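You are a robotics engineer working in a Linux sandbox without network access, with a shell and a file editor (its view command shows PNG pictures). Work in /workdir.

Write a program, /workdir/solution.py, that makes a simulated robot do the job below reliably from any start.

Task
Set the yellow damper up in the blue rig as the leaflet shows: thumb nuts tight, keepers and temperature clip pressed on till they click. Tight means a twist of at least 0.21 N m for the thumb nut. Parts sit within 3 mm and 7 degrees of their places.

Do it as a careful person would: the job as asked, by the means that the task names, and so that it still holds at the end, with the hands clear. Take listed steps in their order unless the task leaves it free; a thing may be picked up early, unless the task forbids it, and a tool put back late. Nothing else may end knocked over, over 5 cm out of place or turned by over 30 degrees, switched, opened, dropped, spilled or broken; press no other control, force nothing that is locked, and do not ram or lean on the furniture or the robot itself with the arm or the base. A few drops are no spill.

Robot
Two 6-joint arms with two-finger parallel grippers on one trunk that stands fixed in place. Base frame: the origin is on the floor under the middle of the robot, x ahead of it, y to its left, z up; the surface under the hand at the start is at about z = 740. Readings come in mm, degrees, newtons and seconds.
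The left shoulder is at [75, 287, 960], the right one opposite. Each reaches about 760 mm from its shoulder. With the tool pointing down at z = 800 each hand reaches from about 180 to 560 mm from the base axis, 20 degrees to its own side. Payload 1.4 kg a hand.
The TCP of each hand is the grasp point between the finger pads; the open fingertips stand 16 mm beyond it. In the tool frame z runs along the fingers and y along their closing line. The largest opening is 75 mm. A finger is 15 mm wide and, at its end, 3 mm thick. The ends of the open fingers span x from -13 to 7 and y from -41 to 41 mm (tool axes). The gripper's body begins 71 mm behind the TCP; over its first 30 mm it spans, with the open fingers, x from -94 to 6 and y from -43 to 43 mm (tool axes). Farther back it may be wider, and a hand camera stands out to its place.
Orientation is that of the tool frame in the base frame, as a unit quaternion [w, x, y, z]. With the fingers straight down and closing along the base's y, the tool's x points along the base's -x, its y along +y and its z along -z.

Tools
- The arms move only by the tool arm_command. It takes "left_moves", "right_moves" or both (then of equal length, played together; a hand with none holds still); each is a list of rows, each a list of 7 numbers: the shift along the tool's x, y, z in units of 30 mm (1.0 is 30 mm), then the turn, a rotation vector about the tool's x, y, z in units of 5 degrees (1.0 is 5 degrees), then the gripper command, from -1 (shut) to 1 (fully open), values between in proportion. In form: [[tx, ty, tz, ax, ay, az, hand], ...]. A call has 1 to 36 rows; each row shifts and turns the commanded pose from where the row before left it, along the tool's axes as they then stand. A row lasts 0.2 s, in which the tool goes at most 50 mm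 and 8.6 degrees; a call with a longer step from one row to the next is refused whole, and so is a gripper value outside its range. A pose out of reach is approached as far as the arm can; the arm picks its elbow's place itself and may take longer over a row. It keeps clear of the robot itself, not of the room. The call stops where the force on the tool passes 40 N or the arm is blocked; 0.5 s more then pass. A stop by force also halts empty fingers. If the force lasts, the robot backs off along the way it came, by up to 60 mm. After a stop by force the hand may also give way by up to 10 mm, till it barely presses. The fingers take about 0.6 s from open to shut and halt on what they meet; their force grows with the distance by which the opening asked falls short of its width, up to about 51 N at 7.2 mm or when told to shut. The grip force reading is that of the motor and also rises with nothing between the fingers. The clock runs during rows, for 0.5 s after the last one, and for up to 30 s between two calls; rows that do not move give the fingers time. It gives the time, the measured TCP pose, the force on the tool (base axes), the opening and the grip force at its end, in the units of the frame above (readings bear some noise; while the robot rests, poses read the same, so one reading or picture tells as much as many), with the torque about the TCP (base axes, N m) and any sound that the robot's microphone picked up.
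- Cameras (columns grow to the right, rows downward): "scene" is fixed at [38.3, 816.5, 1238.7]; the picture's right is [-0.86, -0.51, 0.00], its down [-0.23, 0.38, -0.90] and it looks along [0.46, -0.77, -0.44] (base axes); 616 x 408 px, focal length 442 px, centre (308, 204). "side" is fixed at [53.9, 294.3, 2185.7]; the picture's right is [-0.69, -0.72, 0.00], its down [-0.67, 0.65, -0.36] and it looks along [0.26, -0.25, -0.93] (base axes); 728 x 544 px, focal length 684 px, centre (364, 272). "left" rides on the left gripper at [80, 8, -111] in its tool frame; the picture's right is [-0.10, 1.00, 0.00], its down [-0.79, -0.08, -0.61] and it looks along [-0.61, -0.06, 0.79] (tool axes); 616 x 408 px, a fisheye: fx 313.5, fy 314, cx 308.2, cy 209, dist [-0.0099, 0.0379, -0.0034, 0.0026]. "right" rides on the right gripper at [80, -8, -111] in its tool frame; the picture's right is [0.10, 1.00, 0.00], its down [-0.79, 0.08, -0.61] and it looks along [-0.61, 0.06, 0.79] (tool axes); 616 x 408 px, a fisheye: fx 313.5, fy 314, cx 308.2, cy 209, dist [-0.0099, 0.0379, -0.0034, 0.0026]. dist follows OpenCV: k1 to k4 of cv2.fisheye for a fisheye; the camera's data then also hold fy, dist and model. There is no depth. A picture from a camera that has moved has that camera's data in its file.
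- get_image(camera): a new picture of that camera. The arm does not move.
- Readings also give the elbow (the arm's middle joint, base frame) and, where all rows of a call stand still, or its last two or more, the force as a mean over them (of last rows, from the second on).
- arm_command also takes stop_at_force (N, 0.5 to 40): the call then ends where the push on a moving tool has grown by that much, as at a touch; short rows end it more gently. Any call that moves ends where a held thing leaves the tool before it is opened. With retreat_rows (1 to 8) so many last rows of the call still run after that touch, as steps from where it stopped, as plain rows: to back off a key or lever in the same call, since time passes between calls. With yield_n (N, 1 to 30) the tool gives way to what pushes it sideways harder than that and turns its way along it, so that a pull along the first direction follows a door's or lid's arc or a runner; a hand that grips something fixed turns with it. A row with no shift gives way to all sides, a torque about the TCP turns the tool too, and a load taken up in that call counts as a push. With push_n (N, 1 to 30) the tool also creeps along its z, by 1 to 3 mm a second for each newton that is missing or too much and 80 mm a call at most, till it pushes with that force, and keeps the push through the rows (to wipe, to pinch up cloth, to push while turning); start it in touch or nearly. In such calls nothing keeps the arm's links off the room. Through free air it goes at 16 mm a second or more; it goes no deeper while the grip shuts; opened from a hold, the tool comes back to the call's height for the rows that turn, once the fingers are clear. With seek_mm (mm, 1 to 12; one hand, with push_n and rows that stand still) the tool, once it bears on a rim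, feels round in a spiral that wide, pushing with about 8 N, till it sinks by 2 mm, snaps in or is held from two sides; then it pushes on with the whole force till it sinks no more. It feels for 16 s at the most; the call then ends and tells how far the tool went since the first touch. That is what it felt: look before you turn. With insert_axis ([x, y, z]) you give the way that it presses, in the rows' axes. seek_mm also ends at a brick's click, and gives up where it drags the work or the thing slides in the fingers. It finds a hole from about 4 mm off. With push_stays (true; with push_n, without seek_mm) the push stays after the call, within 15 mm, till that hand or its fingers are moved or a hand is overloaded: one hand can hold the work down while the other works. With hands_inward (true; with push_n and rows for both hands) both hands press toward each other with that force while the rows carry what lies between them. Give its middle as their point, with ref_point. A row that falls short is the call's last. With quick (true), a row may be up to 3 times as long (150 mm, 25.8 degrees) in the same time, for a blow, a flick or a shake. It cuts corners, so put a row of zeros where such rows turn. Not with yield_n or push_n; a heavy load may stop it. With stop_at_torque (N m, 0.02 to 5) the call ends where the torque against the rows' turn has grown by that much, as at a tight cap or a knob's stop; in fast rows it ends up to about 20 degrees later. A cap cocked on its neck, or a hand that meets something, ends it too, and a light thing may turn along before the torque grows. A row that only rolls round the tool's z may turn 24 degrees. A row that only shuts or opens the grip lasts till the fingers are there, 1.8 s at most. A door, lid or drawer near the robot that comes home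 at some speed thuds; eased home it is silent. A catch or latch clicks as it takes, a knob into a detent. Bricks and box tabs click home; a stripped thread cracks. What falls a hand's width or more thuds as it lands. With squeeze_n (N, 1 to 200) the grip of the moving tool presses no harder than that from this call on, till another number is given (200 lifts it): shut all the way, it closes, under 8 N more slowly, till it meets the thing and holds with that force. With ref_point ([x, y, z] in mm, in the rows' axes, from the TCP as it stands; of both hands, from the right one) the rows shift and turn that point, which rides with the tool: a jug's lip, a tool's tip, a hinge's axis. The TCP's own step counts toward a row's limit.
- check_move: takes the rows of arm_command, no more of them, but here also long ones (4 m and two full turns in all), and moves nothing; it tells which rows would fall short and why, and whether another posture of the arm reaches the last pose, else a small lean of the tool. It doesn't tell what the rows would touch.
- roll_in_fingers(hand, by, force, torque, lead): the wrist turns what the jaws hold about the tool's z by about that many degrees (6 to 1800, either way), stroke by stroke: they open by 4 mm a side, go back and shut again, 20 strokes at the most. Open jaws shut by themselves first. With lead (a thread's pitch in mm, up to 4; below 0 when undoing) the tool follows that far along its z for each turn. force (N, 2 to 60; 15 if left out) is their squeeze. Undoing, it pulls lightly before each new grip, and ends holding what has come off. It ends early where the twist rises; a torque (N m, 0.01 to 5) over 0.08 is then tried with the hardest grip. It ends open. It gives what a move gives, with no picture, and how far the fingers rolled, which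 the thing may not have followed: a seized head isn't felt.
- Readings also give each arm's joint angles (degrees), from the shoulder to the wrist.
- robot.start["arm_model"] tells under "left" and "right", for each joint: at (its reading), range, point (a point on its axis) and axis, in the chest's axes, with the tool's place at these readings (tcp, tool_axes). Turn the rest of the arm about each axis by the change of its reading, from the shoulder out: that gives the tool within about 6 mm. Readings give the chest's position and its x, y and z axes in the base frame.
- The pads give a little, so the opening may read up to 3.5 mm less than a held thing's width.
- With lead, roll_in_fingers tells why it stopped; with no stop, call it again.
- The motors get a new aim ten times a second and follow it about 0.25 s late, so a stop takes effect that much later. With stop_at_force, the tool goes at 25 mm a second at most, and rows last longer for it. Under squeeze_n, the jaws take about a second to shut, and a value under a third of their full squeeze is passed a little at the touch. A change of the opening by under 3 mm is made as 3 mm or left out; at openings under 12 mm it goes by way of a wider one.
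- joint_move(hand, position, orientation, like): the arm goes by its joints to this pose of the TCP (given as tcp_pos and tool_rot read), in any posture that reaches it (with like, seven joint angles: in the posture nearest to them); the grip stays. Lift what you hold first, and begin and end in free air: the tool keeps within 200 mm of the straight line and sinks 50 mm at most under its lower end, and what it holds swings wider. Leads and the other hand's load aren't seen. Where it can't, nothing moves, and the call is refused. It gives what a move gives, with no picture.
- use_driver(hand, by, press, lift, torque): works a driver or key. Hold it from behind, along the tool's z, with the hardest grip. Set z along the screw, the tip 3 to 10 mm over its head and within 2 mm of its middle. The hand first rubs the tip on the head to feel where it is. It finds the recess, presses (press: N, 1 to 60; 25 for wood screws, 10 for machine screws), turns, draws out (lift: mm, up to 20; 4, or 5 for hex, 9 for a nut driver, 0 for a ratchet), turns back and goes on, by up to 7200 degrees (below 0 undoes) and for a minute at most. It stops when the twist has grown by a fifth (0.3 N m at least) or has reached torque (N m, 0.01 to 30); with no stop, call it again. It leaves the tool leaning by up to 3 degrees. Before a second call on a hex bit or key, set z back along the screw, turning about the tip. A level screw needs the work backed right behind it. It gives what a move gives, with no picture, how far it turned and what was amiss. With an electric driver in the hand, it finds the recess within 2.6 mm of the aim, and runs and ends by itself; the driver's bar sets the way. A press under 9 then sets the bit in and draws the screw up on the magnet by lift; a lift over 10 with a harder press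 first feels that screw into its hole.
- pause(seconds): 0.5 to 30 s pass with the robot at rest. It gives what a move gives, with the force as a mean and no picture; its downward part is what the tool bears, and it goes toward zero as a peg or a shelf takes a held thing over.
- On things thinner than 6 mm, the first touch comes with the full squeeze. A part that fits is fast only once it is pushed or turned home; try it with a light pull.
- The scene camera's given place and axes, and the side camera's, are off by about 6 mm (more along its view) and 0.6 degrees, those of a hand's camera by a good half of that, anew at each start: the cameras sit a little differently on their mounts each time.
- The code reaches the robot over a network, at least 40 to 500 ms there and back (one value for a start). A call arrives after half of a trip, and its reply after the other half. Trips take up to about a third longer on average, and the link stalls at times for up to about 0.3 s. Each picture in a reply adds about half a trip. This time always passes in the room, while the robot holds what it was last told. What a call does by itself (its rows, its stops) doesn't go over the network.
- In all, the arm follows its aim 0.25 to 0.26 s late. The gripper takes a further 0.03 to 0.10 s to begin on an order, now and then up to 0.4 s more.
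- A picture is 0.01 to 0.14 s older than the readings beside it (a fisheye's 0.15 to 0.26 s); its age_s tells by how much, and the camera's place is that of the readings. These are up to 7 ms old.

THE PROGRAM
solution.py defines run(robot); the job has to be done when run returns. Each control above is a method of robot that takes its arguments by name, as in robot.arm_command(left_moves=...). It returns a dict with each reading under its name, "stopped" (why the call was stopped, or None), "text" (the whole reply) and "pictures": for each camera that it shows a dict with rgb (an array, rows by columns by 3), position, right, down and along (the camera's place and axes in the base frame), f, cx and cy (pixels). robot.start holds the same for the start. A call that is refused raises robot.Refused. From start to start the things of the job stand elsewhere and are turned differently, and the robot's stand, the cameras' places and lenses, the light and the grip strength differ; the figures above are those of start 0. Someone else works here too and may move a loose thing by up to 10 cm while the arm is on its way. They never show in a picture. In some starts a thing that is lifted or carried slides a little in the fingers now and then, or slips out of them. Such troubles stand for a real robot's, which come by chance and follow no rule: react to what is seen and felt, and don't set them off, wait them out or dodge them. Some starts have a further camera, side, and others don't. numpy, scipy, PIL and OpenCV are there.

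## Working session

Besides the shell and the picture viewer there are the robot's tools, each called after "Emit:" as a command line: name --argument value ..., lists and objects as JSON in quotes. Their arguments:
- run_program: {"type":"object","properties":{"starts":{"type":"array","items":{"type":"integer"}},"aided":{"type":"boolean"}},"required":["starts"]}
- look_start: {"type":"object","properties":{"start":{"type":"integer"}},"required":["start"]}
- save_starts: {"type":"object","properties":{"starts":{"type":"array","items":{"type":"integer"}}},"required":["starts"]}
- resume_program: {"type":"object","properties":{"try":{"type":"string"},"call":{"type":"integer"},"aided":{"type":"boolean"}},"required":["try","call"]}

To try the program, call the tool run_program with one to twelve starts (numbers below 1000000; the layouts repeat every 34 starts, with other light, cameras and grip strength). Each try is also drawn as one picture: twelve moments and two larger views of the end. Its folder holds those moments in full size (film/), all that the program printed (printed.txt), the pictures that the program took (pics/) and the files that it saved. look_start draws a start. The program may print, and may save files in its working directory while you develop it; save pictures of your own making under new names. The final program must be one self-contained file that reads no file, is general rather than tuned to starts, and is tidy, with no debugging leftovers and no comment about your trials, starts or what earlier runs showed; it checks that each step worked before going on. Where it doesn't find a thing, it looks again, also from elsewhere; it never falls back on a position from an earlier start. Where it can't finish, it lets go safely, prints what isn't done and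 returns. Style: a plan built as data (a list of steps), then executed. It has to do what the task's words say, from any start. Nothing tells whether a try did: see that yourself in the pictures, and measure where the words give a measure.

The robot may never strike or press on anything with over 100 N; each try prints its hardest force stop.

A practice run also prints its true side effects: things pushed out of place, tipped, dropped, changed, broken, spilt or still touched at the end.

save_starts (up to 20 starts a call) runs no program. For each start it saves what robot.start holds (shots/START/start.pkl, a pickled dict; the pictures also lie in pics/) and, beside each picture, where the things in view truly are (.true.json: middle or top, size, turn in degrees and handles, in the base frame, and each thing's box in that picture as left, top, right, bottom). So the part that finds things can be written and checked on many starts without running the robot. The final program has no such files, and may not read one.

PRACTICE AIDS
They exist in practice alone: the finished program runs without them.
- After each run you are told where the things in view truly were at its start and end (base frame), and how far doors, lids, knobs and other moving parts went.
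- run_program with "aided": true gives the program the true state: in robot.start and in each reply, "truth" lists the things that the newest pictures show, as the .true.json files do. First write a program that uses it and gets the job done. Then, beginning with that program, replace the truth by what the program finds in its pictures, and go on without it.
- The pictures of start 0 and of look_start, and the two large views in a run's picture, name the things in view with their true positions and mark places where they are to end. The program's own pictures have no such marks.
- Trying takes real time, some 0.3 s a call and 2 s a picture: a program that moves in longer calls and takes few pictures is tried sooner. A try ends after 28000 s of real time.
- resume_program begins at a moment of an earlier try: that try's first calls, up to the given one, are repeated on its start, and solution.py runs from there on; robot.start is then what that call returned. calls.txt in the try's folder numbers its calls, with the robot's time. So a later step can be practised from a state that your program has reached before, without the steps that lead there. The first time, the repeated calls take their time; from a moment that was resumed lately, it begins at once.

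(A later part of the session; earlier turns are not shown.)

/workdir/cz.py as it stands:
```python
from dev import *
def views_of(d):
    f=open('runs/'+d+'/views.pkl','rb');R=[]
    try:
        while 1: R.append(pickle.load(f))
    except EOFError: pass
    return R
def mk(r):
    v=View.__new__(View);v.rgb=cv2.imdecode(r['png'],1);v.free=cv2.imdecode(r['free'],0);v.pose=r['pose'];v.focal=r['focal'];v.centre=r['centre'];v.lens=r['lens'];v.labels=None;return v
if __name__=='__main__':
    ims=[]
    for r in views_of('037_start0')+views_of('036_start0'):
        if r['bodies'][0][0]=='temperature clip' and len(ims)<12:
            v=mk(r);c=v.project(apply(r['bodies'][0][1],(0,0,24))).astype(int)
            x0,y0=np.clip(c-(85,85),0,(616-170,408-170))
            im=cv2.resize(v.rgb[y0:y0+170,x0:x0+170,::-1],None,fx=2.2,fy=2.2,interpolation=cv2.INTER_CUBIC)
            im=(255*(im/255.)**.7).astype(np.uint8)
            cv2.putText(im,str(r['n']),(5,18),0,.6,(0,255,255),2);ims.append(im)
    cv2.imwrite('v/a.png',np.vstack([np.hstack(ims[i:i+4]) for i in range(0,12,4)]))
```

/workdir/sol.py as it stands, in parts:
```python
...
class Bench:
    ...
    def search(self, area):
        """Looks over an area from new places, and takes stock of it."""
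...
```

```bash
cd /workdir; cat src/h_find.py; cat src/e_view.py; cat sh.py
```

```text
# ---------------------------------------------------------------- finding things on the table

# Redness and yellowness of each colour, and their spreads, with the wood scaled to WOOD.
WOOD = np.array([200, 170, 135], np.float32)
COLOURS = {"wood": (0.18, 0.29, 0.07, 0.075), "grey": (-0.01, -0.07, 0.08, 0.10),
           "teal": (-0.40, -0.32, 0.13, 0.13), "red": (0.78, 0.52, 0.2, 0.2),
           "yellow": (0.18, 0.62, 0.10, 0.16), "purple": (0.17, -0.55, 0.12, 0.15),
           "green": (-0.55, 0.18, 0.22, 0.2), "blue": (-0.45, -0.95, 0.2, 0.22)}
TOP = np.array([[-285.0, 260.0], [-580.0, 580.0]])  # the part of the table where things can be
BEHIND_LEAFLET = Shape().box((0, 300), (-212, 212), (0, 30))
CELL = 2.0


def cells(area, z, cell=CELL):
    return np.stack(np.meshgrid(np.arange(*area[0], cell), np.arange(*area[1], cell), z, indexing="ij"), -1)[:, :, 0]


def wood_colour(views):
    points = cells(TOP - ((0, 120), (0, 0)), 0.0, 20).reshape(-1, 3)
    points = points[RIG.distance(points) > 20]
    near = [points[view.sees(points) & (norm(points - view.pose[:3, 3]) < 450)] for view in views]
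    return np.median(np.vstack([sample(view.rgb, view.project(own)[None])[0]
                                for view, own in zip(views, near) if len(own)]), 0).astype(np.float32)


def sort_colours(view):
    """For each pixel the index of its colour."""
    if view.labels is None:
        red, green, blue = cv2.split(cv2.GaussianBlur(view.rgb, (0, 0), 0.7) * (WOOD / view.hand.wood))
        light = (red + green + blue) / 3 + 4
        redness, yellowness = (red - green) / light, ((red + green) / 2 - blue) / light
        view.labels = np.argmin([((redness - r) / dr) ** 2 + ((yellowness - y) / dy) ** 2 + np.float32(2 * np.log(dr * dy))
                                 for r, y, dr, dy in COLOURS.values()], 0).astype(np.uint8)
    return view.labels


class ColourMap:
    """The share of each colour that the views show at the cells of one level over the table."""

    def __init__(self, views, area, z):
        self.points = cells(area, z)
        votes = np.zeros((len(COLOURS),) + self.points.shape[:2], np.float32)
        rows, columns = np.indices(votes.shape[1:])
        for view in views:
            pixels, toward = view.project(self.points), view.pose[:3, 3] - self.points
            weight = (300 ** 2 * toward[..., 2] / norm(toward) ** 3) ** 2 * sample(view.free, pixels, cv2.INTER_NEAREST)
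            weight *= np.where(sample(view.rgb, pixels).max(-1) > 245, 0.1, 1)  # glare has no colour
            votes[sample(sort_colours(view), pixels, cv2.INTER_NEAREST), rows, columns] += weight
        self.shares = dict(zip(COLOURS, votes / (votes.sum(0) + 1e-3)))
        self.open = np.ones(votes.shape[1:], np.float32)

    def blank(self, shape, pose, margin):
        """Rules out the cells on and about a body that is known."""
        near = norm(self.points[..., :2] - pose[:2, 3]) < shape.reach + margin
        local = apply(inverse(pose), self.points[near])
        gaps = np.min([shape.distance(local + (z - self.points[0, 0, 2]) * pose[2, :3]) for z in (2, 10, 18)], 0)
        self.open[near] *= gaps > margin

    def matches(self, kind, rest, count):
        """The likeliest poses of a kind, as (score, pose), the best first."""
        share = sum(self.shares[colour] for colour in kind.colours) * self.open
        corners = apply(rest, kind.shape.points)[:, :2]
        centred = shifted(rest, -np.r_[corners.min(0) + corners.max(0), 0] / 2)
        half = CELL * np.ceil(norm(np.ptp(corners, axis=0)) / 2 / CELL + 5)
        gaps = kind.shape.distance(apply(inverse(centred), cells([(-half, half + 1)] * 2, self.points[0, 0, 2])))
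        core, halo = gaps < 0, (gaps > 2) & (gaps < 9)
        template = (core / core.sum() - halo / halo.sum()).astype(np.float32)
        period = 360 / kind.symmetry if rest is UPRIGHT else 360
        yaws = np.linspace(0, period, int(period / min(15, 500 / half)), endpoint=False)
        scores = np.array([cv2.filter2D(share, -1, cv2.warpAffine(
            template, cv2.getRotationMatrix2D((half / CELL,) * 2, yaw, 1), template.shape),
            borderType=cv2.BORDER_REPLICATE) for yaw in yaws])
        found = []
        while len(found) < count and scores.max() > 0.25:
            index, row, column = np.unravel_index(scores.argmax(), scores.shape)
            found.append((scores.max(), flat(*self.points[row, column, :2], 0, yaws[index]) @ centred))
            alike = np.abs(wrap(yaws - yaws[index], period)) < 45
            scores[alike, max(row - 8, 0):row + 9, max(column - 8, 0):column + 9] = 0
        return found


def closest_views(views, thing, count=4):
    points = apply(thing.pose, thing.kind.shape.points[::4])
    merits = [view.sees(points).mean() / np.mean(norm(points - view.pose[:3, 3])) for view in views]
    return [views[index] for index in np.argsort(merits)[::-1][:count] if merits[index] > 0]


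def settle(views, thing, others=(), reaches=(8, 4, 2, 2), spread=6.0):
    """Fits a thing that lies on a level top to the views; returns the fit."""
    spin = 0 if thing.kind.symmetry == ROUND and tilt_of(thing.pose) % 180 < 1 else 60 * spread / thing.kind.shape.reach
    fit = fit_edges(views, [thing.body], thing.pose[:3, 3], (spread, spread, 0, 0, 0, spin), others, reaches)
    thing.pose = nudged(thing.pose, fit.step)
    return fit


def settle_any_way_round(views, thing, others):
    """Fits a thing in each of the poses in which its outline is about the same; returns the best support."""
    points = thing.kind.shape.points
    middle, best = frame((points.min(0) + points.max(0)) / 2), (0.0, thing.pose)
    for move in (frame(), *thing.kind.lookalikes):
        turned = Thing(thing.kind, thing.pose @ middle @ move @ inverse(middle))
        settle(views, turned, others, (12, 6))
        best = max(best, (settle(views, turned, others, spread=3).support, turned.pose), key=lambda pair: pair[0])
    support, thing.pose = best
    return support


def find_things(views, wanted, known, area=TOP):
    """Finds things of the wanted kinds (one entry for each thing) that lie on the table beside the known bodies."""
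    maps = {level: ColourMap(views, area, level) for level in {kind.level for kind in wanted}}
    found, missing = [], list(wanted)

    def rule_out(shape, pose):
        for colour_map in maps.values():
            colour_map.blank(BEHIND_LEAFLET if shape is LEAFLET.shape else shape, pose, 0 if shape is RIG else 3)

    others = list(known)
    for body in others:
        rule_out(*body)
    for least_support in (0.45, 0.38, 0.3):
        for kind in list(dict.fromkeys(missing)):
            candidates = []
            for rest in kind.rests:
                for score, pose in maps[kind.level].matches(kind, rest, missing.count(kind) + 4):
                    thing = Thing(kind, pose)
                    support = settle_any_way_round(closest_views(views, thing), thing, others)
                    if support > least_support and score > 0.35:
                        candidates.append((support * np.sqrt(score), thing))
            for _, thing in sorted(candidates, key=lambda candidate: -candidate[0]):
                if kind in missing and not any(thing.overlaps(other) for other in found):
                    found.append(thing), missing.remove(kind), others.append(thing.body)
                    rule_out(*thing.body)
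    return found


# ---------------------------------------------------------------- pictures and edge fitting

TONES = np.array([[0.25, 1, 0.5], [0.5, -1, 0.5], [0.25, 0, -1]], np.float32)  # light, red, yellow


def given_camera_pose(picture):
    axes = np.array([picture["right"], picture["down"], picture["along"]], float).T
    return frame(picture["position"], Rotation.from_matrix(axes).as_matrix())


def sample(image, pixels, how=cv2.INTER_LINEAR):
    return cv2.remap(image, pixels.astype(np.float32), None, how)


class View:
    """A picture of a hand camera; pose is the camera's (x right, y down, z along)."""

    def __init__(self, picture, pose):
        self.pose = pose
        self.rgb = np.ascontiguousarray(picture["rgb"], np.uint8)
        self.focal = np.array([picture["f"], picture.get("fy", picture["f"])])
        self.centre = np.array([picture["cx"], picture["cy"]])
        self.lens = np.r_[np.asarray(picture["dist"], float)[::-1], 1.0]
        self.free = np.zeros(self.rgb.shape[:2], np.uint8)
        self.free[4:-4, 4:-4] = 1
        self.hand = self.links = self.labels = None

    def project(self, points):
        local = (points - self.pose[:3, 3]) @ self.pose[:3, :3]
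        radius = np.maximum(norm(local[..., :2]), 1e-9)
        angle = np.arctan2(radius, local[..., 2])
        bent = angle * np.polyval(self.lens, np.minimum(angle, 1.5) ** 2)
        return self.centre + self.focal * local[..., :2] * (bent / radius)[..., None]

    def rays(self, pixels):
        """The pixels' directions in the camera's axes."""
        offset = (np.asarray(pixels, float) - self.centre) / self.focal
        bent = np.maximum(norm(offset), 1e-9)
        angle = bent
        for _ in range(8):
            angle = bent / np.polyval(self.lens, angle ** 2)
        return np.concatenate([offset * (np.sin(angle) / bent)[..., None], np.cos(angle)[..., None]], -1)

    def blank_out(self, points, margin):
        """Marks what the points' hull covers as not showing the scene."""
        hull = cv2.convexHull(self.project(points).round().astype(np.int32))
        cv2.fillPoly(self.free, [hull], 0)
        cv2.polylines(self.free, [hull], True, 0, 2 * margin + 1)

    def sees(self, points):
        return sample(self.free, self.project(points)[None], cv2.INTER_NEAREST)[0] > 0

    def visible_edges(self, bodies, others=()):
        """Edge points and tangents of bodies = [(shape, pose)] that nothing hides."""
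        eye = self.pose[:3, 3]
        found = [(shape.edges(apply(inverse(pose), eye)), pose) for shape, pose in bodies]
        points = np.vstack([apply(pose, edge[0]) for edge, pose in found])
        tangents = np.vstack([edge[1] @ pose[:3, :3].T for edge, pose in found])
        keep = self.sees(points)
        for group, grow in ((bodies, -0.25), (others, 1.5)):
            for shape, pose in group:
                back = inverse(pose)
                keep[keep] = ~shape.hides(apply(back, eye), apply(back, points[keep]), grow)
        return points[keep], tangents[keep]

    def edge_profiles(self, points, tangents, reach):
        """For each edge point: its normal's gradient by the point's place, and the contrast
        at half-pixel steps along that normal."""
        pixels = self.project(points)
        slopes = np.stack([(self.project(points + 0.1 * axis) - pixels) / 0.1 for axis in np.eye(3)], -1)
        along = np.einsum("nij,nj->ni", slopes, tangents)
        along /= np.maximum(norm(along), 1e-9)[:, None]
        normals = along[:, ::-1] * (1, -1)
        steps = np.arange(-2 * reach - 4, 2 * reach + 5) / 2
        places = pixels[:, None] + steps[:, None] * normals[:, None]
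        tones = sum(sample(self.rgb, places + side * along[:, None], cv2.INTER_CUBIC) @ TONES
                    for side in (-1.0, 0.0, 1.0)) / 3
        contrast = norm(tones[:, 3:] + tones[:, 2:-1] - tones[:, 1:-2] - tones[:, :-3]) / 2
        contrast = (contrast[:, 1:] + contrast[:, :-1]) / (2 * tones[..., 0].mean(1, keepdims=True) + 60)
        contrast *= sample(self.free, places[:, 2:-2], cv2.INTER_NEAREST)
        return np.einsum("ni,nij->nj", normals, slopes), contrast


def on_level(eye, rays, z):
    """Where rays from eye meet the level z."""
    return eye + rays * ((z - eye[..., 2]) / np.minimum(rays[..., 2], -1e-3))[..., None]


def nearest_edges(contrast, expected, width):
    """For each profile the offset (pixels) of the likeliest edge about expected, and its strength."""
    left, middle, right = contrast[:, :-2], contrast[:, 1:-1], contrast[:, 2:]
    peaks = (middle > left) & (middle >= right) & (left > 0) & (right > 0)
    steps = (np.arange(middle.shape[1]) - middle.shape[1] // 2) / 2
    offsets = steps + (right - left) / np.maximum(2 * middle - left - right, 1e-6) / 4
    strength = peaks * middle ** 2 / (middle ** 2 + 0.12 ** 2)
    score = strength * np.sqrt(middle) * np.exp(-0.5 * ((steps - expected[:, None]) / width) ** 2)
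    best = np.arange(len(score)), score.argmax(1)
    return np.where(peaks[best], offsets[best], 0), strength[best]


def covariance(deviations, pose=frame()):
    """The covariance of a six-part step, from its standard deviations along and about a pose's axes."""
    axes = np.kron(np.eye(2), pose[:3, :3])
    return axes * np.maximum(deviations, 1e-3) ** 2 @ axes.T


@dataclass
class Fit:
    step: np.ndarray         # how the bodies have to be nudged
    information: np.ndarray  # inverse covariance of that step, from the pictures alone
    support: float           # share of the visible edges that the pictures confirm
    count: int               # number of visible edge points


def fit_edges(views, bodies, about, spread, others=(), reaches=(8, 4, 2, 2)):
    """Moves bodies = [(shape, pose)] as one, about a point, until their edges lie on those in
    the views. spread: standard deviations (or the covariance) of the six-part step."""
    prior = np.linalg.inv(spread if np.ndim(spread) == 2 else covariance(spread))
    step, fit = np.zeros(6), Fit(np.zeros(6), np.zeros((6, 6)), 0.0, 0)
    for reach in reaches:
        moved = [(shape, nudged(pose, step, about)) for shape, pose in bodies]
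        rows, contrasts = [], []
        for view in views:
            points, tangents = view.visible_edges(moved, others)
            if len(points):
                gradient, contrast = view.edge_profiles(points, tangents, reach)
                rows.append(np.c_[gradient, np.radians(np.cross(points - about - step[:3], gradient))])
                contrasts.append(contrast)
        if sum(map(len, rows)) < 8:
            return Fit(step, np.zeros((6, 6)), 0.0, 0)
        rows, contrast, change = np.vstack(rows), np.vstack(contrasts), np.zeros(6)
        for width in np.geomspace(reach, max(reach / 3, 0.8), 4):
            offsets, strength = nearest_edges(contrast, rows @ change, width)
            for _ in range(2):
                miss = offsets - rows @ change
                weights = strength / (1 + (miss / width) ** 2) ** 2
                information = (rows.T * weights) @ rows / max(width, 1.5) ** 2
                pull = (rows.T * weights) @ offsets / max(width, 1.5) ** 2
                change = np.linalg.solve(information + prior, pull - prior @ step)
        step = difference(nudged(nudged(frame(about), step), change), frame(about))
        support = np.mean(strength / (1 + (offsets - rows @ change) ** 4))
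        fit = Fit(step, information, float(support), len(rows))
    return fit


# sh.py run n1,n2,... [cols] [scale] : sheet of overlays
import sys,cv2,numpy as np,glob
d=glob.glob('runs/'+sys.argv[1])[0];ns=sys.argv[2].split(',');cols=int(sys.argv[3]) if sys.argv[3:] else 2;k=float(sys.argv[4]) if sys.argv[4:] else .6
ims=[]
for n in ns:
    im=cv2.imread('%s/o/%04d.jpg'%(d,int(n)))
    if sys.argv[5:]:
        x0,y0,x1,y1=map(int,sys.argv[5].split(','));im=im[y0:y1,x0:x1]
    im=cv2.resize(im,None,fx=k,fy=k,interpolation=cv2.INTER_AREA);cv2.putText(im,n,(5,18),0,.6,(0,255,255),2);ims.append(im)
while len(ims)%cols: ims.append(ims[0]*0)
cv2.imwrite('v/a.png',np.vstack([np.hstack(ims[i:i+cols]) for i in range(0,len(ims),cols)]))
```

```bash
cd /workdir; cat > lg.sh <<'E'
#!/bin/bash
# lg.sh run first last : log lines between call numbers
awk -v a=$2 -v b=$3 '{n=substr($1,2)+0} n>=a && n<=b' runs/$1/log.txt | grep -v "^\[[0-9 ]*\] rig\|base step" | uniq | sed 's/  */ /g; s/\[ /[/g; s/ \]/]/g' | cut -c1-${4:-200}
E
cat > cl.sh <<'E'
#!/bin/bash
awk -v a=$2 -v b=$3 '$1>=a && $1<=b' runs/$1/calls.log | sed 's/arm_command/ac/; s/the commanded pose is now the measured one//; s/stops so far: [0-9]*//; s/_moves//' | cut -c1-${4:-170}
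E
chmod +x lg.sh cl.sh; ./lg.sh 043_start36 1005 1140; ./lg.sh 043_start36 676 740
```

```text
[1007 1992] held step [0.05 -0.16 -0.25 -0.05 0.01 0.] sup 0.65 n 50
[1010 1995] held step [-0.1 -0.13 -0.24 -0.08 0.18 0.] sup 0.57 n 50
[1013 2000] dip [0.22 0.14 0.] [3.29 -0.04 0.2 -0.13] -> [-0.23 0.23 -0.78] [-5.6 -3. 6.2]
[1016 2003] held step [-0. -0.15 -0.22 -0.15 0.32 0.] sup 0.68 n 50
[1020 2009] dip [-0.43 -0.11 0.] [3.65 0.08 -0.01 0.18] -> [-0.38 0.7 0.8] [-2.5 -3.6 4.1]
[1023 2012] held step [-0.18 -0.23 -0.43 -0.05 0.11 0.] sup 0.61 n 49
[1032 2027] dip [0.03 0.16 0.] [4.84 -0.34 0.05 1.4] -> [0.58 0.57 1.48] [-5.8 -3.3 3.9]
[1035 2030] held step [-0.17 -0.21 -0.55 -0.03 0.09 0.] sup 0.65 n 49
[1043 2043] dip [-0.18 0.09 0.] [3.8 -0.42 -0.45 2.66] -> [-0.32 0.92 1.24] [-2.6 -2.9 6.3]
[1046 2046] held step [-0.3 -0.21 -0.56 -0.06 0.17 0.] sup 0.65 n 50
[1054 2060] dip [0.22 -0.28 0.] [2.99 0.25 0.07 0.72] -> [-0.25 -0.13 1.12] [-1.4 -0.3 7.3]
[1057 2062] held step [-0.13 -0.2 -0.53 0.01 -0.04 0.] sup 0.63 n 49
[1064 2074] dip [0.31 -0.29 0.] [4.21 0.03 -0.41 -0.32] -> [-0.4 0.57 1.11] [-4.9 -2.1 6.3]
[1067 2077] held step [-0.16 -0.15 -0.48 0.01 -0.01 0.] sup 0.62 n 50
[1073 2087] dip [-0.47 -0.38 0.] [4.31 -0.11 -0.14 -0.07] -> [-1.14 -0.8 -0.2] [-5.5 -2.6 3.3]
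[1076 2089] held step [-0.09 -0.21 -0.52 0.03 -0.16 0.] sup 0.66 n 49
[1080 2096] dip [-0.04 0.22 0.] [4.84 0.26 0.04 0.11] -> [3.68 2.78 -6.4] [-3.3 -2.3 1.6]
[1080 2096] down [3.68 2.78 2.1 0.54 0.07 0.23] [-3.3 -2.3 1.6]
[1081 2099] push 18 [4.21 3.08 0.67 0.65 -0.11 0.24] [-1.8 -0.3 2.9]
[1082 2102] push 26 [4.19 3.08 0.72 0.68 -0.15 0.24] [-1.5 -1.2 1.]
[1083 2104] push 34 [3.95 2.92 0.56 0.64 -0.09 0.24] [0.6 0.3 5.9]
[1085 2108] push 42 [5.91 -0.2 -18.55 -0.12 -0.14 0.07] [3. 2.1 14.6]
[1085 2108] SETBACK it slipped out of the fingers
[1097 2132] after step [-0.33 -0.47 -2.05 -0.04 -0.06 -0.] sup 0.44 n 174 [0.36, 0.44, 0.36, 0.27]
[1097 2132] == keeper on the right stud right 9.00 16 True 0.00 pitch 30.03 at [0. -0. 12.5] [-66.33 -108.47 42.95]
[1101 2139] pick look step [-0.51 -0.14 -0.34 0. -0. 0.] sup 0.40 n 89
[1106 2147] shut 5.50 16 [0.11 0.47 0.22 0.02 -0.27 0.09]
[1107 2150] SETBACK the fingers didn't shut on it as they should
[1118 2173] after step [-0.01 -1.08 -0.79 0.13 -0. 0.] sup 0.41 n 108 [0.41, 0.39, 0.4, 0.3]
[1118 2173] == keeper on the right stud right 10.31 16 True 0.00 pitch 20.00 at [0. 0. 14.] [-66.01 -109.08 41.21]
[1122 2179] pick look step [0. 0.61 -0.04 0. -0. -0.] sup 0.51 n 71
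[1136 2203] shut 5.70 16 [0. -0.09 -0.08 0.17 0.1 -0.17]
[1137 2205] SETBACK the fingers didn't shut on it as they should
[681 1354] after step [-0.76 0.45 -1.24 -0.01 -0.08 0.] sup 0.44 n 157 [0.44, 0.43, 0.17, 0.17]
[681 1354] STEP 9 ok cpu 4.05 [([563.0, 225.0, 831.0], -35.0, 0, [823.0, 839.0]), ([349.0, -132.0, 748.0], 157.0, 0, [740.0, 756.0])]
[681 1354] checkpoint c10
[681 1354] bring forward weight [87.95 -176.15 -0.] 45.30 [-180. -140. -0.]
[687 1373] pick look step [0. 0. 0. 0. 0. 0.] sup 0.00 n 0
[687 1373] SETBACK it isn't where it was
[695 1391] missing []
[695 1391] bring forward weight [89.47 -176.46 0.] 34.45 [-180. -140. 0.]
[699 1399] pick look step [0. 0. 0. 0. 0. 0.] sup 0.00 n 0
[699 1399] SETBACK it isn't where it was
[707 1410] missing []
[707 1410] bring forward weight [88.17 -176.41 0.] 45.57 [-180. -140. -0.]
[711 1420] pick look step [0. 0. 0. 0. 0. 0.] sup 0.00 n 0
[711 1420] SETBACK it isn't where it was
[719 1431] missing []
[719 1431] bring forward weight [87.96 -177.22 -0.] 32.33 [-180. -140. -0.]
[723 1440] pick look step [0. 0. 0. 0. 0. 0.] sup 0.00 n 0
[723 1440] SETBACK it isn't where it was
[731 1458] missing []
[731 1458] == thumb nut tight on the crosshead pin right 7.55 30 True 90.00 pitch 40.00 at [0. -0. 11.5] [-215.52 -209.63 0.]
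[735 1467] pick look step [2.05 -0.57 -0.33 -0. 0. 0.] sup 0.59 n 157
[739 1474] shut 28.80 30 [-0.25 -0.51 -1.17 0.12 0.05 -0.05]
```

```bash
cd /workdir; python sh.py 043_start36 1010,1076,1097,1101,687,699 2 0.6; ./lg.sh 043_start36 985 1006
```

```text
[986 1949] dip [-0.33 -0.06 0.] [4.12 -0.43 -0.23 -0.] -> [-0.31 -0.95 -6.4] [-0.1 0. 2.1]
[986 1949] down [-0.31 -0.95 2.1 -0.46 0.55 -0.17] [-0.1 0. 2.1]
[987 1952] push 18 [-0.48 -0.95 1.8 -0.47 0.57 -0.17] [-0.9 0.8 2.8]
[988 1955] push 26 snap [-0.21 -1.31 0.68 -0.6 0.43 -0.2] [0.4 -0.4 1.9]
[993 1961] after step [0.36 0.12 0.53 -0.01 -0. 0.] sup 0.57 n 88 [0.57, 0.55, 0.5, 0.27]
[993 1961] STEP 12 ok cpu 2.89 [([499.0, 170.0, 790.0], 117.0, 0, [782.0, 797.0])]
[993 1961] checkpoint c13
[993 1961] == keeper on the right stud right 7.99 16 True 0.00 pitch 20.00 at [0. 0. 14.] [-240.06 -342.46 0.]
[999 1978] pick look step [1.82 -0.03 0.52 -0. 0. 0.] sup 0.82 n 89
[1002 1984] shut 14.50 16 [0.85 0.48 0.3 0.07 -0.03 0.23]
```

View /workdir/v/a.png

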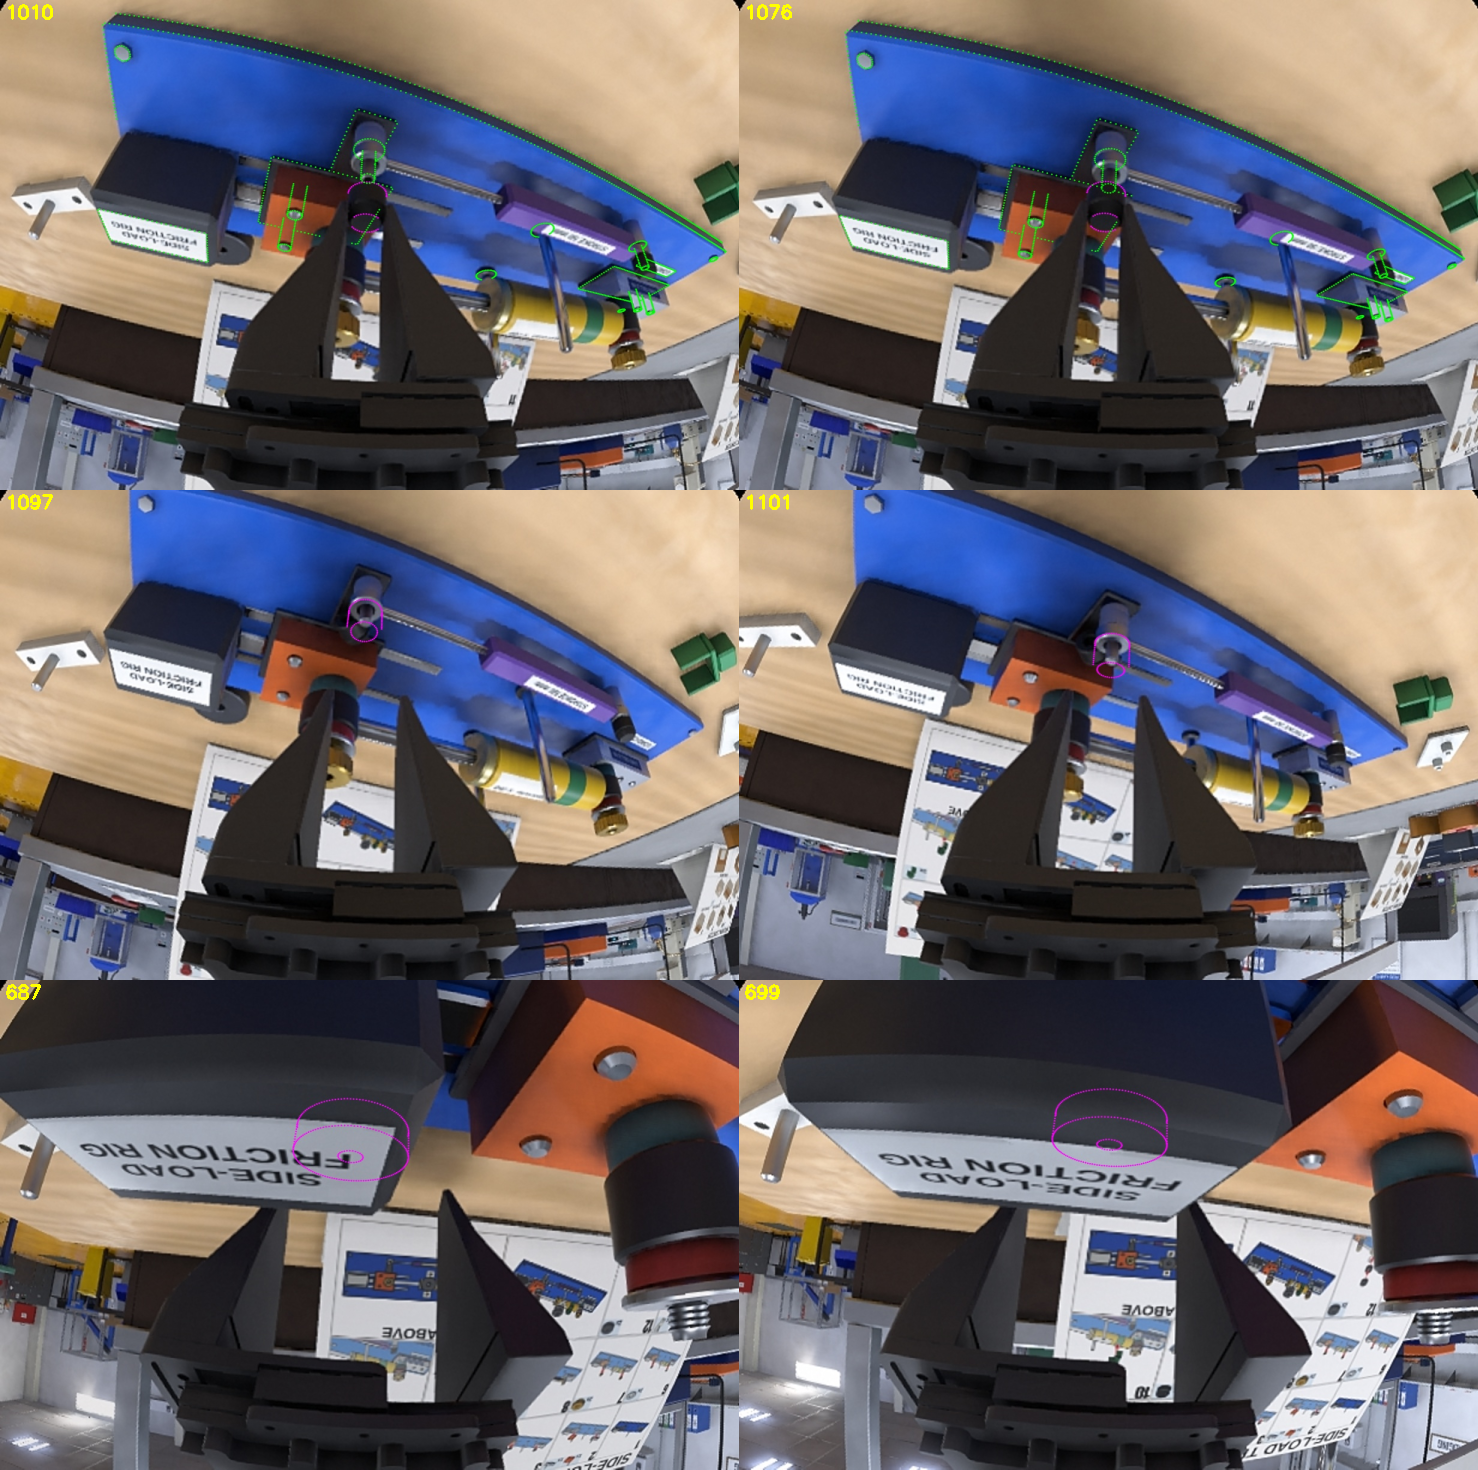

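```bash
cd /workdir; python sh.py 043_start36 1007,1010,1016,1035,1067,1076 3 2.2 500,170,720,410; ./cl.sh 043_start36 1010 1020; cat mv.py; cat t_held.py
```

```text
1011 ac 1997.0 right [495.5, -24.8, 819.2] F[0.6, 0.1, 1.6] T[0.03, 0.03, -0.02] w14.3 {'right': 2} 
1012 ac 1998.9 right [494.5, -25.3, 815.8] F[-1.1, -1.3, 6.2] T[0.0, 0.05, 0.0] w14.3 {'right': 6} 
1013 ac 2000.3 right [494.3, -25.2, 815.4] F[-5.6, -3.0, 6.2] T[0.07, 0.02, -0.02] w14.3 {'right': 3} 
1014 ac 2001.4 right [493.7, -26.2, 818.0] F[2.8, 0.6, -1.0] T[0.01, -0.01, -0.08] w14.3 {'right': 2} 
1015 pause 2002.7 right [493.3, -26.4, 818.4] F[2.3, 1.3, -0.5] T[0.02, 0.02, -0.05] w14.3 {'seconds': 0.5} 
1017 ac 2004.2 right [494.6, -25.1, 823.7] F[4.8, 2.2, -2.0] T[-0.05, 0.02, 0.0] w14.3 {'right': 2} 
1018 ac 2006.0 right [492.8, -25.1, 819.6] F[-1.6, -0.8, 1.1] T[-0.03, -0.01, -0.01] w14.3 {'right': 5} 
1019 ac 2007.9 right [492.2, -25.1, 817.0] F[-0.3, -1.3, 3.8] T[-0.05, 0.04, 0.03] w14.1 {'right': 6} 
1020 ac 2009.2 right [492.1, -25.2, 816.6] F[-2.5, -3.6, 4.1] T[-0.02, 0.02, 0.03] w14.1 {'right': 3} 
import sys,pickle,glob,numpy as np
np.set_printoptions(suppress=True,precision=2,linewidth=220,floatmode='fixed',sign=' ')
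def moves(d):
    f=open(glob.glob('runs/'+d)[0]+'/moves.pkl','rb');R=[]
    try:
        while 1: R.append(pickle.load(f))
    except EOFError: pass
    return R
if __name__=='__main__':
    a,b=map(int,sys.argv[2:4])
    for r in moves(sys.argv[1]):
        if a<=r['n']<=b: print(r['n'],len(r['aims']),'daim',r['aims'][-1]-r['a0'],'dq',r['q1']-r['q0'],'lead',r['aims'][-1]-r['q1'])
from bm import *
from cz import views_of,mk
d=sys.argv[1];a,b_=int(sys.argv[2]),int(sys.argv[3]);o=None
b=rest(sys.argv[4]);o=np.r_[origin(b),740]
R_=views_of(d);rig=frame()
for i,r in enumerate(R_):
    if a<=r['n']<=b_ and r['tag']=='held':
        k,p=r['bodies'][0];rig=R_[i+1]['bodies'][0][1] if R_[i+1]['tag']=='rig' else frame();p=inverse(rig)@p
        c=apply(p,MID[k])+o;T=[t for t in r['truth'] if t['name']==TRUE[k]];t=min(T,key=lambda t:norm(c-t['centre']))
        base=R_[i+2]['bodies'][0] if R_[i+2]['tag']=='base' else None
        bt=[t for t in r['truth'] if base and t['name']==TRUE[base[0]]]
        print(r['n'],'est',c,'true',t['centre'],'tilt est',tilt_of(p).round(1),'true',t['tilt'],'| base est',base and apply(inverse(rig)@base[1],MID[base[0]])+o,base and yaw_of(inverse(rig)@base[1]).round(1),[(t['centre'],t['yaw']+90) for t in bt])
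```

View /workdir/v/a.png

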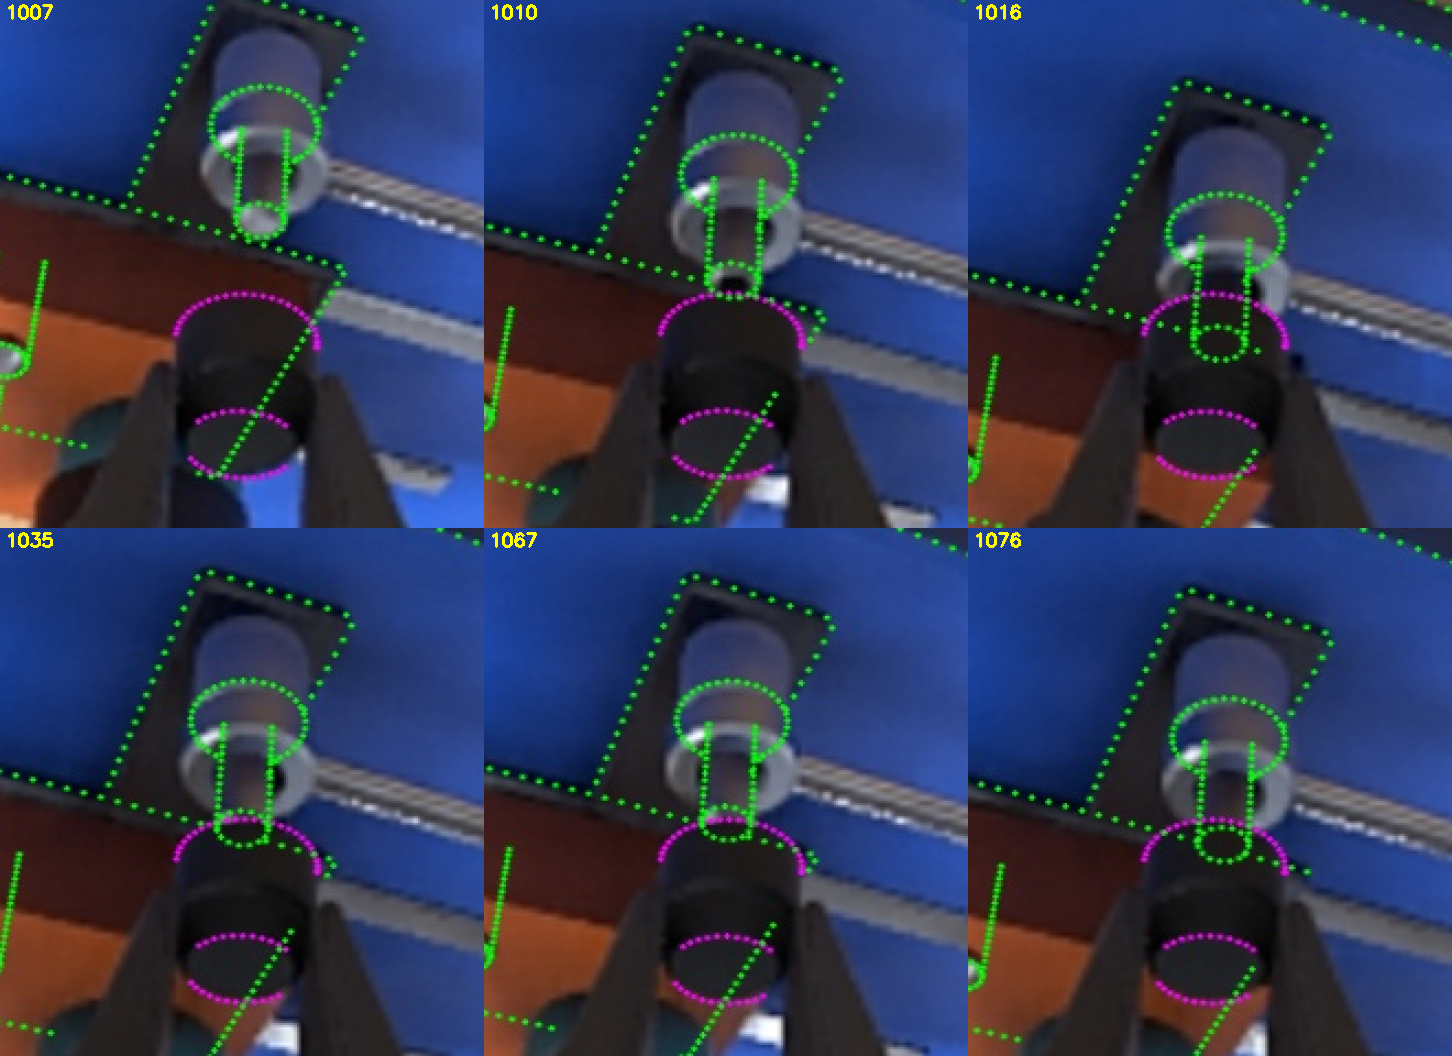

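```bash
cd /workdir; cat > st.py <<'E'
import sys,re,glob,numpy as np
def nums(s): return [float(x) for x in re.findall(r'-?\d+\.?\d*',s)]
want=sys.argv[2]
for d in sorted(sum([glob.glob('runs/'+a) for a in sys.argv[1].split(',')],[])):
    cur=None
    def flush():
        if cur: print(d[5:],cur[0],*cur[1])
    for l in open(d+'/log.txt'):
        l2=l.split('] ',1)[1]
        if l2.startswith('=='):
            flush();cur=None
            if re.search(want,l2) and 'True' in l2:
                m=re.match(r'== (.*) (left|right) .* pitch (\S+) at (\[.*?\])',l2);cur=[l.split()[0]+' '+m[1].split()[0]+' '+m[1].split()[-2][:5]+' '+m[2][0]+' p%.0f z%.1f'%(float(m[3]),nums(m[4])[2]),[]]
        elif cur and l2.startswith('dip'):
            a,b=l2.split('->');a,b=nums(a),nums(b);cur[1].append('(%.1f,%.1f,%.1f)'%(b[0]-0*a[0],b[1],b[2]))
        elif cur and l2.startswith('push'):
            if 'snap' in l2: cur[1].append('SNAP'+l2.split()[1])
        elif cur and l2.startswith('SETBACK'): cur[1].append('!'+l2[8:25].strip());flush();cur=None
        elif cur and l2.startswith('STEP'): flush();cur=None
E
python st.py '039_*,043_*' keeper
```

```text
Traceback (most recent call last):
  File "/workdir/st.py", line 9, in <module>
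    l2=l.split('] ',1)[1]
       ~~~~~~~~~~~~~~~^^^
IndexError: list index out of range
```

```bash
cd /workdir; python st.py '039_*,043_*' clip;  python st.py '043_*' 'load cell on|crosshead on|damper|sensor|saddle on' | awk 'NF>7' | cut -c1-220; python st.py '043_*' 'spacer|bush|washer|weight|nut' | awk 'NF>7' | cut -c1-220
```

```text
Traceback (most recent call last):
  File "/workdir/st.py", line 9, in <module>
    l2=l.split('] ',1)[1]
       ~~~~~~~~~~~~~~~^^^
IndexError: list index out of range
Traceback (most recent call last):
  File "/workdir/st.py", line 9, in <module>
    l2=l.split('] ',1)[1]
       ~~~~~~~~~~~~~~~^^^
IndexError: list index out of range
Traceback (most recent call last):
  File "/workdir/st.py", line 9, in <module>
    l2=l.split('] ',1)[1]
       ~~~~~~~~~~~~~~~^^^
IndexError: list index out of range
```

```bash
cd /workdir; sed -i "s/l2=l.split('] ',1)\[1\]/l2=l.split('] ',1)[-1]/; s/print(d\[5:\],/print(d[5:].replace('_start',':'),/" st.py; python st.py '039_*,043_*' keeper; python st.py '039_*,043_*' clip;  python st.py '043_*' 'load cell on|crosshead on|damper|sensor|saddle on' | awk 'NF>8' | cut -c1-220; python st.py '043_*' 'spacer|bush|washer|weight|nut' | awk 'NF>8' | cut -c1-220
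```

```text
039:13 [833 keeper left l p45 z14.0 (-0.2,0.6,-6.0) SNAP26
039:13 [875 keeper right r p8 z12.5 (1.7,1.2,1.1) (1.3,1.0,-6.1) SNAP34
039:14 [1066 keeper left l p8 z12.5 (-1.1,0.4,-6.2) SNAP26
039:14 [1101 keeper right r p8 z12.5 (-1.2,-0.8,-6.0) SNAP18
039:16 [852 keeper left l p-8 z14.0 (-0.9,0.7,-8.3) !it didn't click
039:16 [904 keeper left l p15 z14.0 !it didn't click
039:16 [930 keeper left l p0 z12.5 !it didn't click
039:16 [958 keeper left l p-1 z12.5 !it didn't click
039:16 [986 keeper left l p15 z14.0 !it didn't click
039:16 [1012 keeper left l p1 z14.0 !it didn't click
039:18 [766 keeper left l p-8 z14.0 (-1.2,0.0,-5.8) SNAP42
039:20 [1360 keeper left l p30 z14.0 (-0.9,0.6,-6.5) SNAP34
039:23 [932 keeper left l p8 z12.5 (-0.3,0.3,-7.4) SNAP34
039:23 [971 keeper right l p15 z14.0 (-0.4,1.3,-7.5) SNAP26
039:25 [959 keeper left l p15 z14.0 (0.8,-0.1,-1.3) (1.9,-0.9,-6.7) SNAP26
039:26 [843 keeper left l p-0 z12.5 (-1.8,0.2,-6.5) SNAP34
039:26 [883 keeper right l p-15 z12.5 (0.2,0.9,-3.9) (1.0,-0.8,-4.5) SNAP26
043:36 [911 keeper left l p15 z14.0 (-3.2,0.9,-0.0) (-1.1,0.2,-0.6) (1.8,-0.4,-0.3) (-0.3,-0.9,-6.4) SNAP26
043:36 [993 keeper right r p20 z14.0 (-0.2,0.2,-0.8) (-0.4,0.7,0.8) (0.6,0.6,1.5) (-0.3,0.9,1.2) (-0.2,-0.1,1.1) (-0.4,0.6,1.1) (-1.1,-0.8,-0.2) (3.7,2.8,-6.4) !it slipped out of
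043:36 [1097 keeper right r p30 z12.5 !the fingers didn'
043:36 [1118 keeper right r p20 z14.0 !the fingers didn'
043:49 [1163 keeper left l p20 z14.0 (1.0,0.1,-8.0) SNAP26
043:49 [1197 keeper right r p25 z11.0 (1.1,0.4,0.8) (-0.1,0.3,-6.5) SNAP18
043:50 [743 keeper left l p-10 z14.0 (-1.1,0.8,-6.9) SNAP18
043:50 [783 keeper right r p20 z14.0 (0.0,-0.1,-6.0) SNAP18
043:52 [851 keeper left l p15 z14.0 (1.6,-0.4,-0.5) (-0.8,0.4,-0.1) (1.4,-0.6,0.0) (-2.0,0.7,-0.2) (-0.4,-0.8,-0.4) (0.6,0.6,-0.4) (-1.4,0.5,-6.5) SNAP34
043:52 [952 keeper right l p40 z14.0 (-0.0,-0.1,-7.5) SNAP26
043:53 [842 keeper left l p15 z14.0 (-0.7,-0.1,-6.8) SNAP26
043:53 [874 keeper right l p0 z12.5 !it isn't where it
043:53 [896 keeper right l p15 z14.0 (-0.8,0.5,-6.2) SNAP26
043:54 [941 keeper left l p-5 z11.0 (-1.4,-0.1,-4.5) !it didn't click
043:54 [998 keeper left l p5 z12.5 SNAP26
043:54 [1012 keeper right r p5 z12.5 (-0.3,-0.1,-6.1) SNAP26
043:55 [836 keeper left l p25 z11.0 (-0.1,0.5,-7.0) SNAP18
043:55 [867 keeper right r p50 z12.5 (-1.1,-0.4,-7.4) SNAP34
043:56 [890 keeper left l p30 z14.0 (-0.7,0.8,-6.0) SNAP26
043:56 [921 keeper right r p15 z14.0 (-0.9,-0.2,-6.3) SNAP26
043:59 [888 keeper left l p20 z14.0 (-0.9,0.6,-6.4) SNAP18
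043:59 [926 keeper right r p20 z14.0 (0.2,0.7,0.1) (0.1,1.0,-6.8) SNAP26
039:13 [944 temperature green l p22 z44.0 (-1.4,0.9,-9.4) SNAP34
039:14 [1155 temperature green l p22 z44.0 (-1.5,0.3,-9.5) SNAP18
039:23 [1042 temperature green l p15 z44.0 (-1.5,1.0,-6.3) SNAP26
039:26 [980 temperature green l p15 z44.0 (0.1,0.5,-7.8) SNAP34
043:49 [1275 temperature green l p30 z38.0 (-0.5,-0.1,-6.9) SNAP26
043:50 [854 temperature green l p15 z44.0 (-1.1,0.5,-8.5) SNAP34
043:52 [1040 temperature green l p15 z44.0 (-1.4,-0.6,-6.2) SNAP34
043:53 [961 temperature green l p15 z44.0 (-1.2,-0.1,-6.8) SNAP26
043:54 [1070 temperature green l p10 z44.0 (-1.0,-0.3,-6.1) SNAP34
043:55 [930 temperature green l p15 z44.0 (-1.4,0.7,-6.2) !it didn't click
043:55 [973 temperature green l p5 z44.0 !it didn't click
043:55 [1002 temperature green l p-5 z44.0 !it didn't click
043:56 [980 temperature green l p10 z44.0 (-2.8,0.6,-10.8) SNAP26
043:59 [1022 temperature green l p30 z44.0 (-2.0,0.4,-6.8) !it didn't click
043:59 [1085 temperature green l p26 z38.0 !it didn't click
043:59 [1116 temperature green l p-5 z24.0 !it didn't click
043:59 [1154 temperature green l p-5 z24.0 (-1.9,0.4,-7.0) SNAP26
043:36 [248 damper both l p-10 z15.0 (-4.9,1.2,-10.4) (-0.3,0.1,3.1)
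043:46 [84 load its l p45 z36.0 (0.8,0.6,-1.4) (-0.2,1.0,-5.6)
043:46 [257 damper both l p-5 z19.0 (1.4,0.1,-4.7) (-0.5,0.4,0.9)
043:49 [359 damper both l p29 z19.0 (0.8,-0.1,-3.3) (3.0,0.5,-5.5) (0.4,0.9,0.5)
043:49 [1311 saddle its r p60 z30.0 (4.4,3.3,0.8) (0.0,-0.1,-4.8)
043:50 [220 damper both l p20 z15.0 (-3.6,1.0,-6.1) (-0.4,-0.2,0.8)
043:52 [84 load its l p0 z14.0 (3.2,-0.0,1.1) (0.3,-0.5,-0.0) (-2.0,-1.2,-6.8)
043:52 [305 damper both l p25 z15.0 (-3.3,1.3,-8.8) (0.2,-1.0,0.5)
043:53 [84 load its l p45 z14.0 (2.6,0.8,0.1) (-1.0,-0.5,-6.5)
043:53 [142 crosshead the r p30 z14.0 (-0.1,-0.2,-0.1) (1.5,2.1,0.1) (-1.3,-0.4,0.8) (1.1,1.2,-5.1)
043:53 [309 damper both l p20 z15.0 (-2.0,0.5,-7.3) (-0.8,0.1,2.2)
043:54 [319 damper both r p25 z19.0 (-1.6,-1.4,-8.6) (1.3,1.5,0.1)
043:55 [108 load its l p10 z14.0 !stopped in row 6
043:55 [351 damper both l p20 z15.0 (-1.6,1.2,-5.8) (2.4,-0.7,-0.2)
043:56 [301 damper both l p25 z15.0 (-2.4,0.7,-5.5) (1.8,-1.1,1.2)
043:58 [158 load its l p10 z14.0 (3.0,0.1,0.0) (-0.2,-0.8,-9.6)
043:58 [351 damper both l p-5 z15.0 (-0.8,-0.1,-7.1) (0.0,-0.6,2.4)
043:59 [132 load its l p10 z14.0 (5.4,-0.7,-0.1) (-0.7,0.3,-8.0)
043:59 [309 damper both l p20 z15.0 (-0.6,0.1,-7.6) (3.6,-1.2,0.5)
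043:59 [838 sensor its r p40 z13.0 (2.3,1.2,1.4) (-0.1,0.5,-8.2)
043:59 [1194 saddle its r p45 z25.0 (-0.8,-0.7,-1.7) (-0.2,0.6,-8.1)
043:66 [84 load its l p25 z36.0 (2.1,-0.4,0.9) (2.8,-0.6,0.8) (-1.8,0.7,-6.3)
043:66 [151 crosshead the r p35 z36.0 (-3.6,-2.6,-1.1) (-0.8,-0.1,-9.2)
043:66 [266 damper both l p25 z15.0 (1.1,0.1,-4.3) (-0.6,0.0,0.8)
043:36 [308 bush cell l p20 z30.0 (-0.5,1.3,-2.8) (-1.3,-0.6,-3.1) (-0.3,-0.7,-6.5)
043:36 [371 bush cross r p30 z24.0 (-0.6,-0.1,-2.1) (-0.4,0.4,-11.5)
043:36 [476 washer cross l p35 z6.0 (-0.7,0.7,-2.4) (-0.4,-1.2,-2.3) (1.6,-0.1,-1.0) (0.9,-1.1,-1.6) (-1.3,2.1,-8.6)
043:46 [212 spacer cross r p40 z12.5 (-0.9,0.9,-1.2) (-0.5,-0.3,-7.3)
043:46 [429 washer cross l p50 z3.0 !it has slid too f
043:46 [461 washer cross l p50 z3.0 (-0.2,-0.6,-3.6) (1.3,-1.3,-2.6) (-1.3,0.4,-5.8)
043:46 [513 thumb cell l p40 z14.5 !stopped in row 6
043:49 [446 bush cell l p35 z30.0 (0.1,-0.4,-1.4) (-0.2,-0.5,-6.0)
043:49 [490 bush cross r p40 z24.0 !it isn't where it
043:49 [512 bush cross r p40 z24.0 (2.3,1.6,-0.2) (-1.3,0.2,-7.5)
043:49 [588 washer cell l p30 z6.0 (1.4,0.0,-1.9) (-1.5,0.2,-0.4) (2.0,-0.2,0.6) (-0.9,0.3,-1.0) (0.3,0.9,-11.2)
043:49 [691 washer cross l p50 z3.0 (0.3,-0.5,-1.9) (-0.4,0.2,-7.3)
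043:49 [904 thumb cross r p50 z11.5 (1.3,0.3,-1.0) (-2.7,-1.2,-1.4)
043:49 [1350 first the l p50 z12.5 (1.1,-0.3,-2.0) (0.8,0.2,-7.6)
043:50 [920 first the r p25 z11.0 (-0.4,-0.3,-4.0) (1.2,0.7,-7.5)
043:52 [1146 second the r p40 z12.5 !it isn't where it
043:53 [1092 second the r p45 z12.5 (-0.1,0.7,-0.1) (-1.4,-0.7,-7.7)
043:56 [140 spacer cell l p25 z11.0 !something is in t
043:56 [215 spacer cross r p25 z11.0 (-1.0,0.7,-2.2) (-0.3,0.1,-8.5)
043:56 [1043 first the r p40 z12.5 (1.5,0.8,-1.6) (-0.1,-0.3,-8.8)
043:58 [477 bush cross l p50 z24.0 (-0.9,-0.4,-4.2) !it doesn't sit in
043:59 [259 spacer cross r p25 z11.0 (4.2,2.0,-0.1) (-0.8,-0.8,-14.9)
043:59 [411 bush cross r p30 z24.0 (-0.3,0.2,-1.1) (-0.8,-0.2,-7.9)
043:59 [1286 second the r p45 z12.5 (-0.5,0.6,0.3) (-0.2,0.3,1.9) (3.8,3.3,1.0) (0.4,1.1,0.1) (1.8,1.2,0.4) (-1.1,-0.1,-7.6)
043:66 [343 bush cross r p25 z24.0 !it slipped out of
043:66 [674 thumb cross r p30 z11.5 !it slipped out of
043:66 [699 thumb cross r p25 z13.0 !it isn't where it
043:66 [711 thumb cross r p30 z14.5 !it isn't where it
043:66 [723 thumb cross r p30 z14.5 !it isn't where it
043:66 [735 thumb cross r p25 z14.5 !it isn't where it
043:66 [747 thumb cross r p20 z14.5 !it isn't where it
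```

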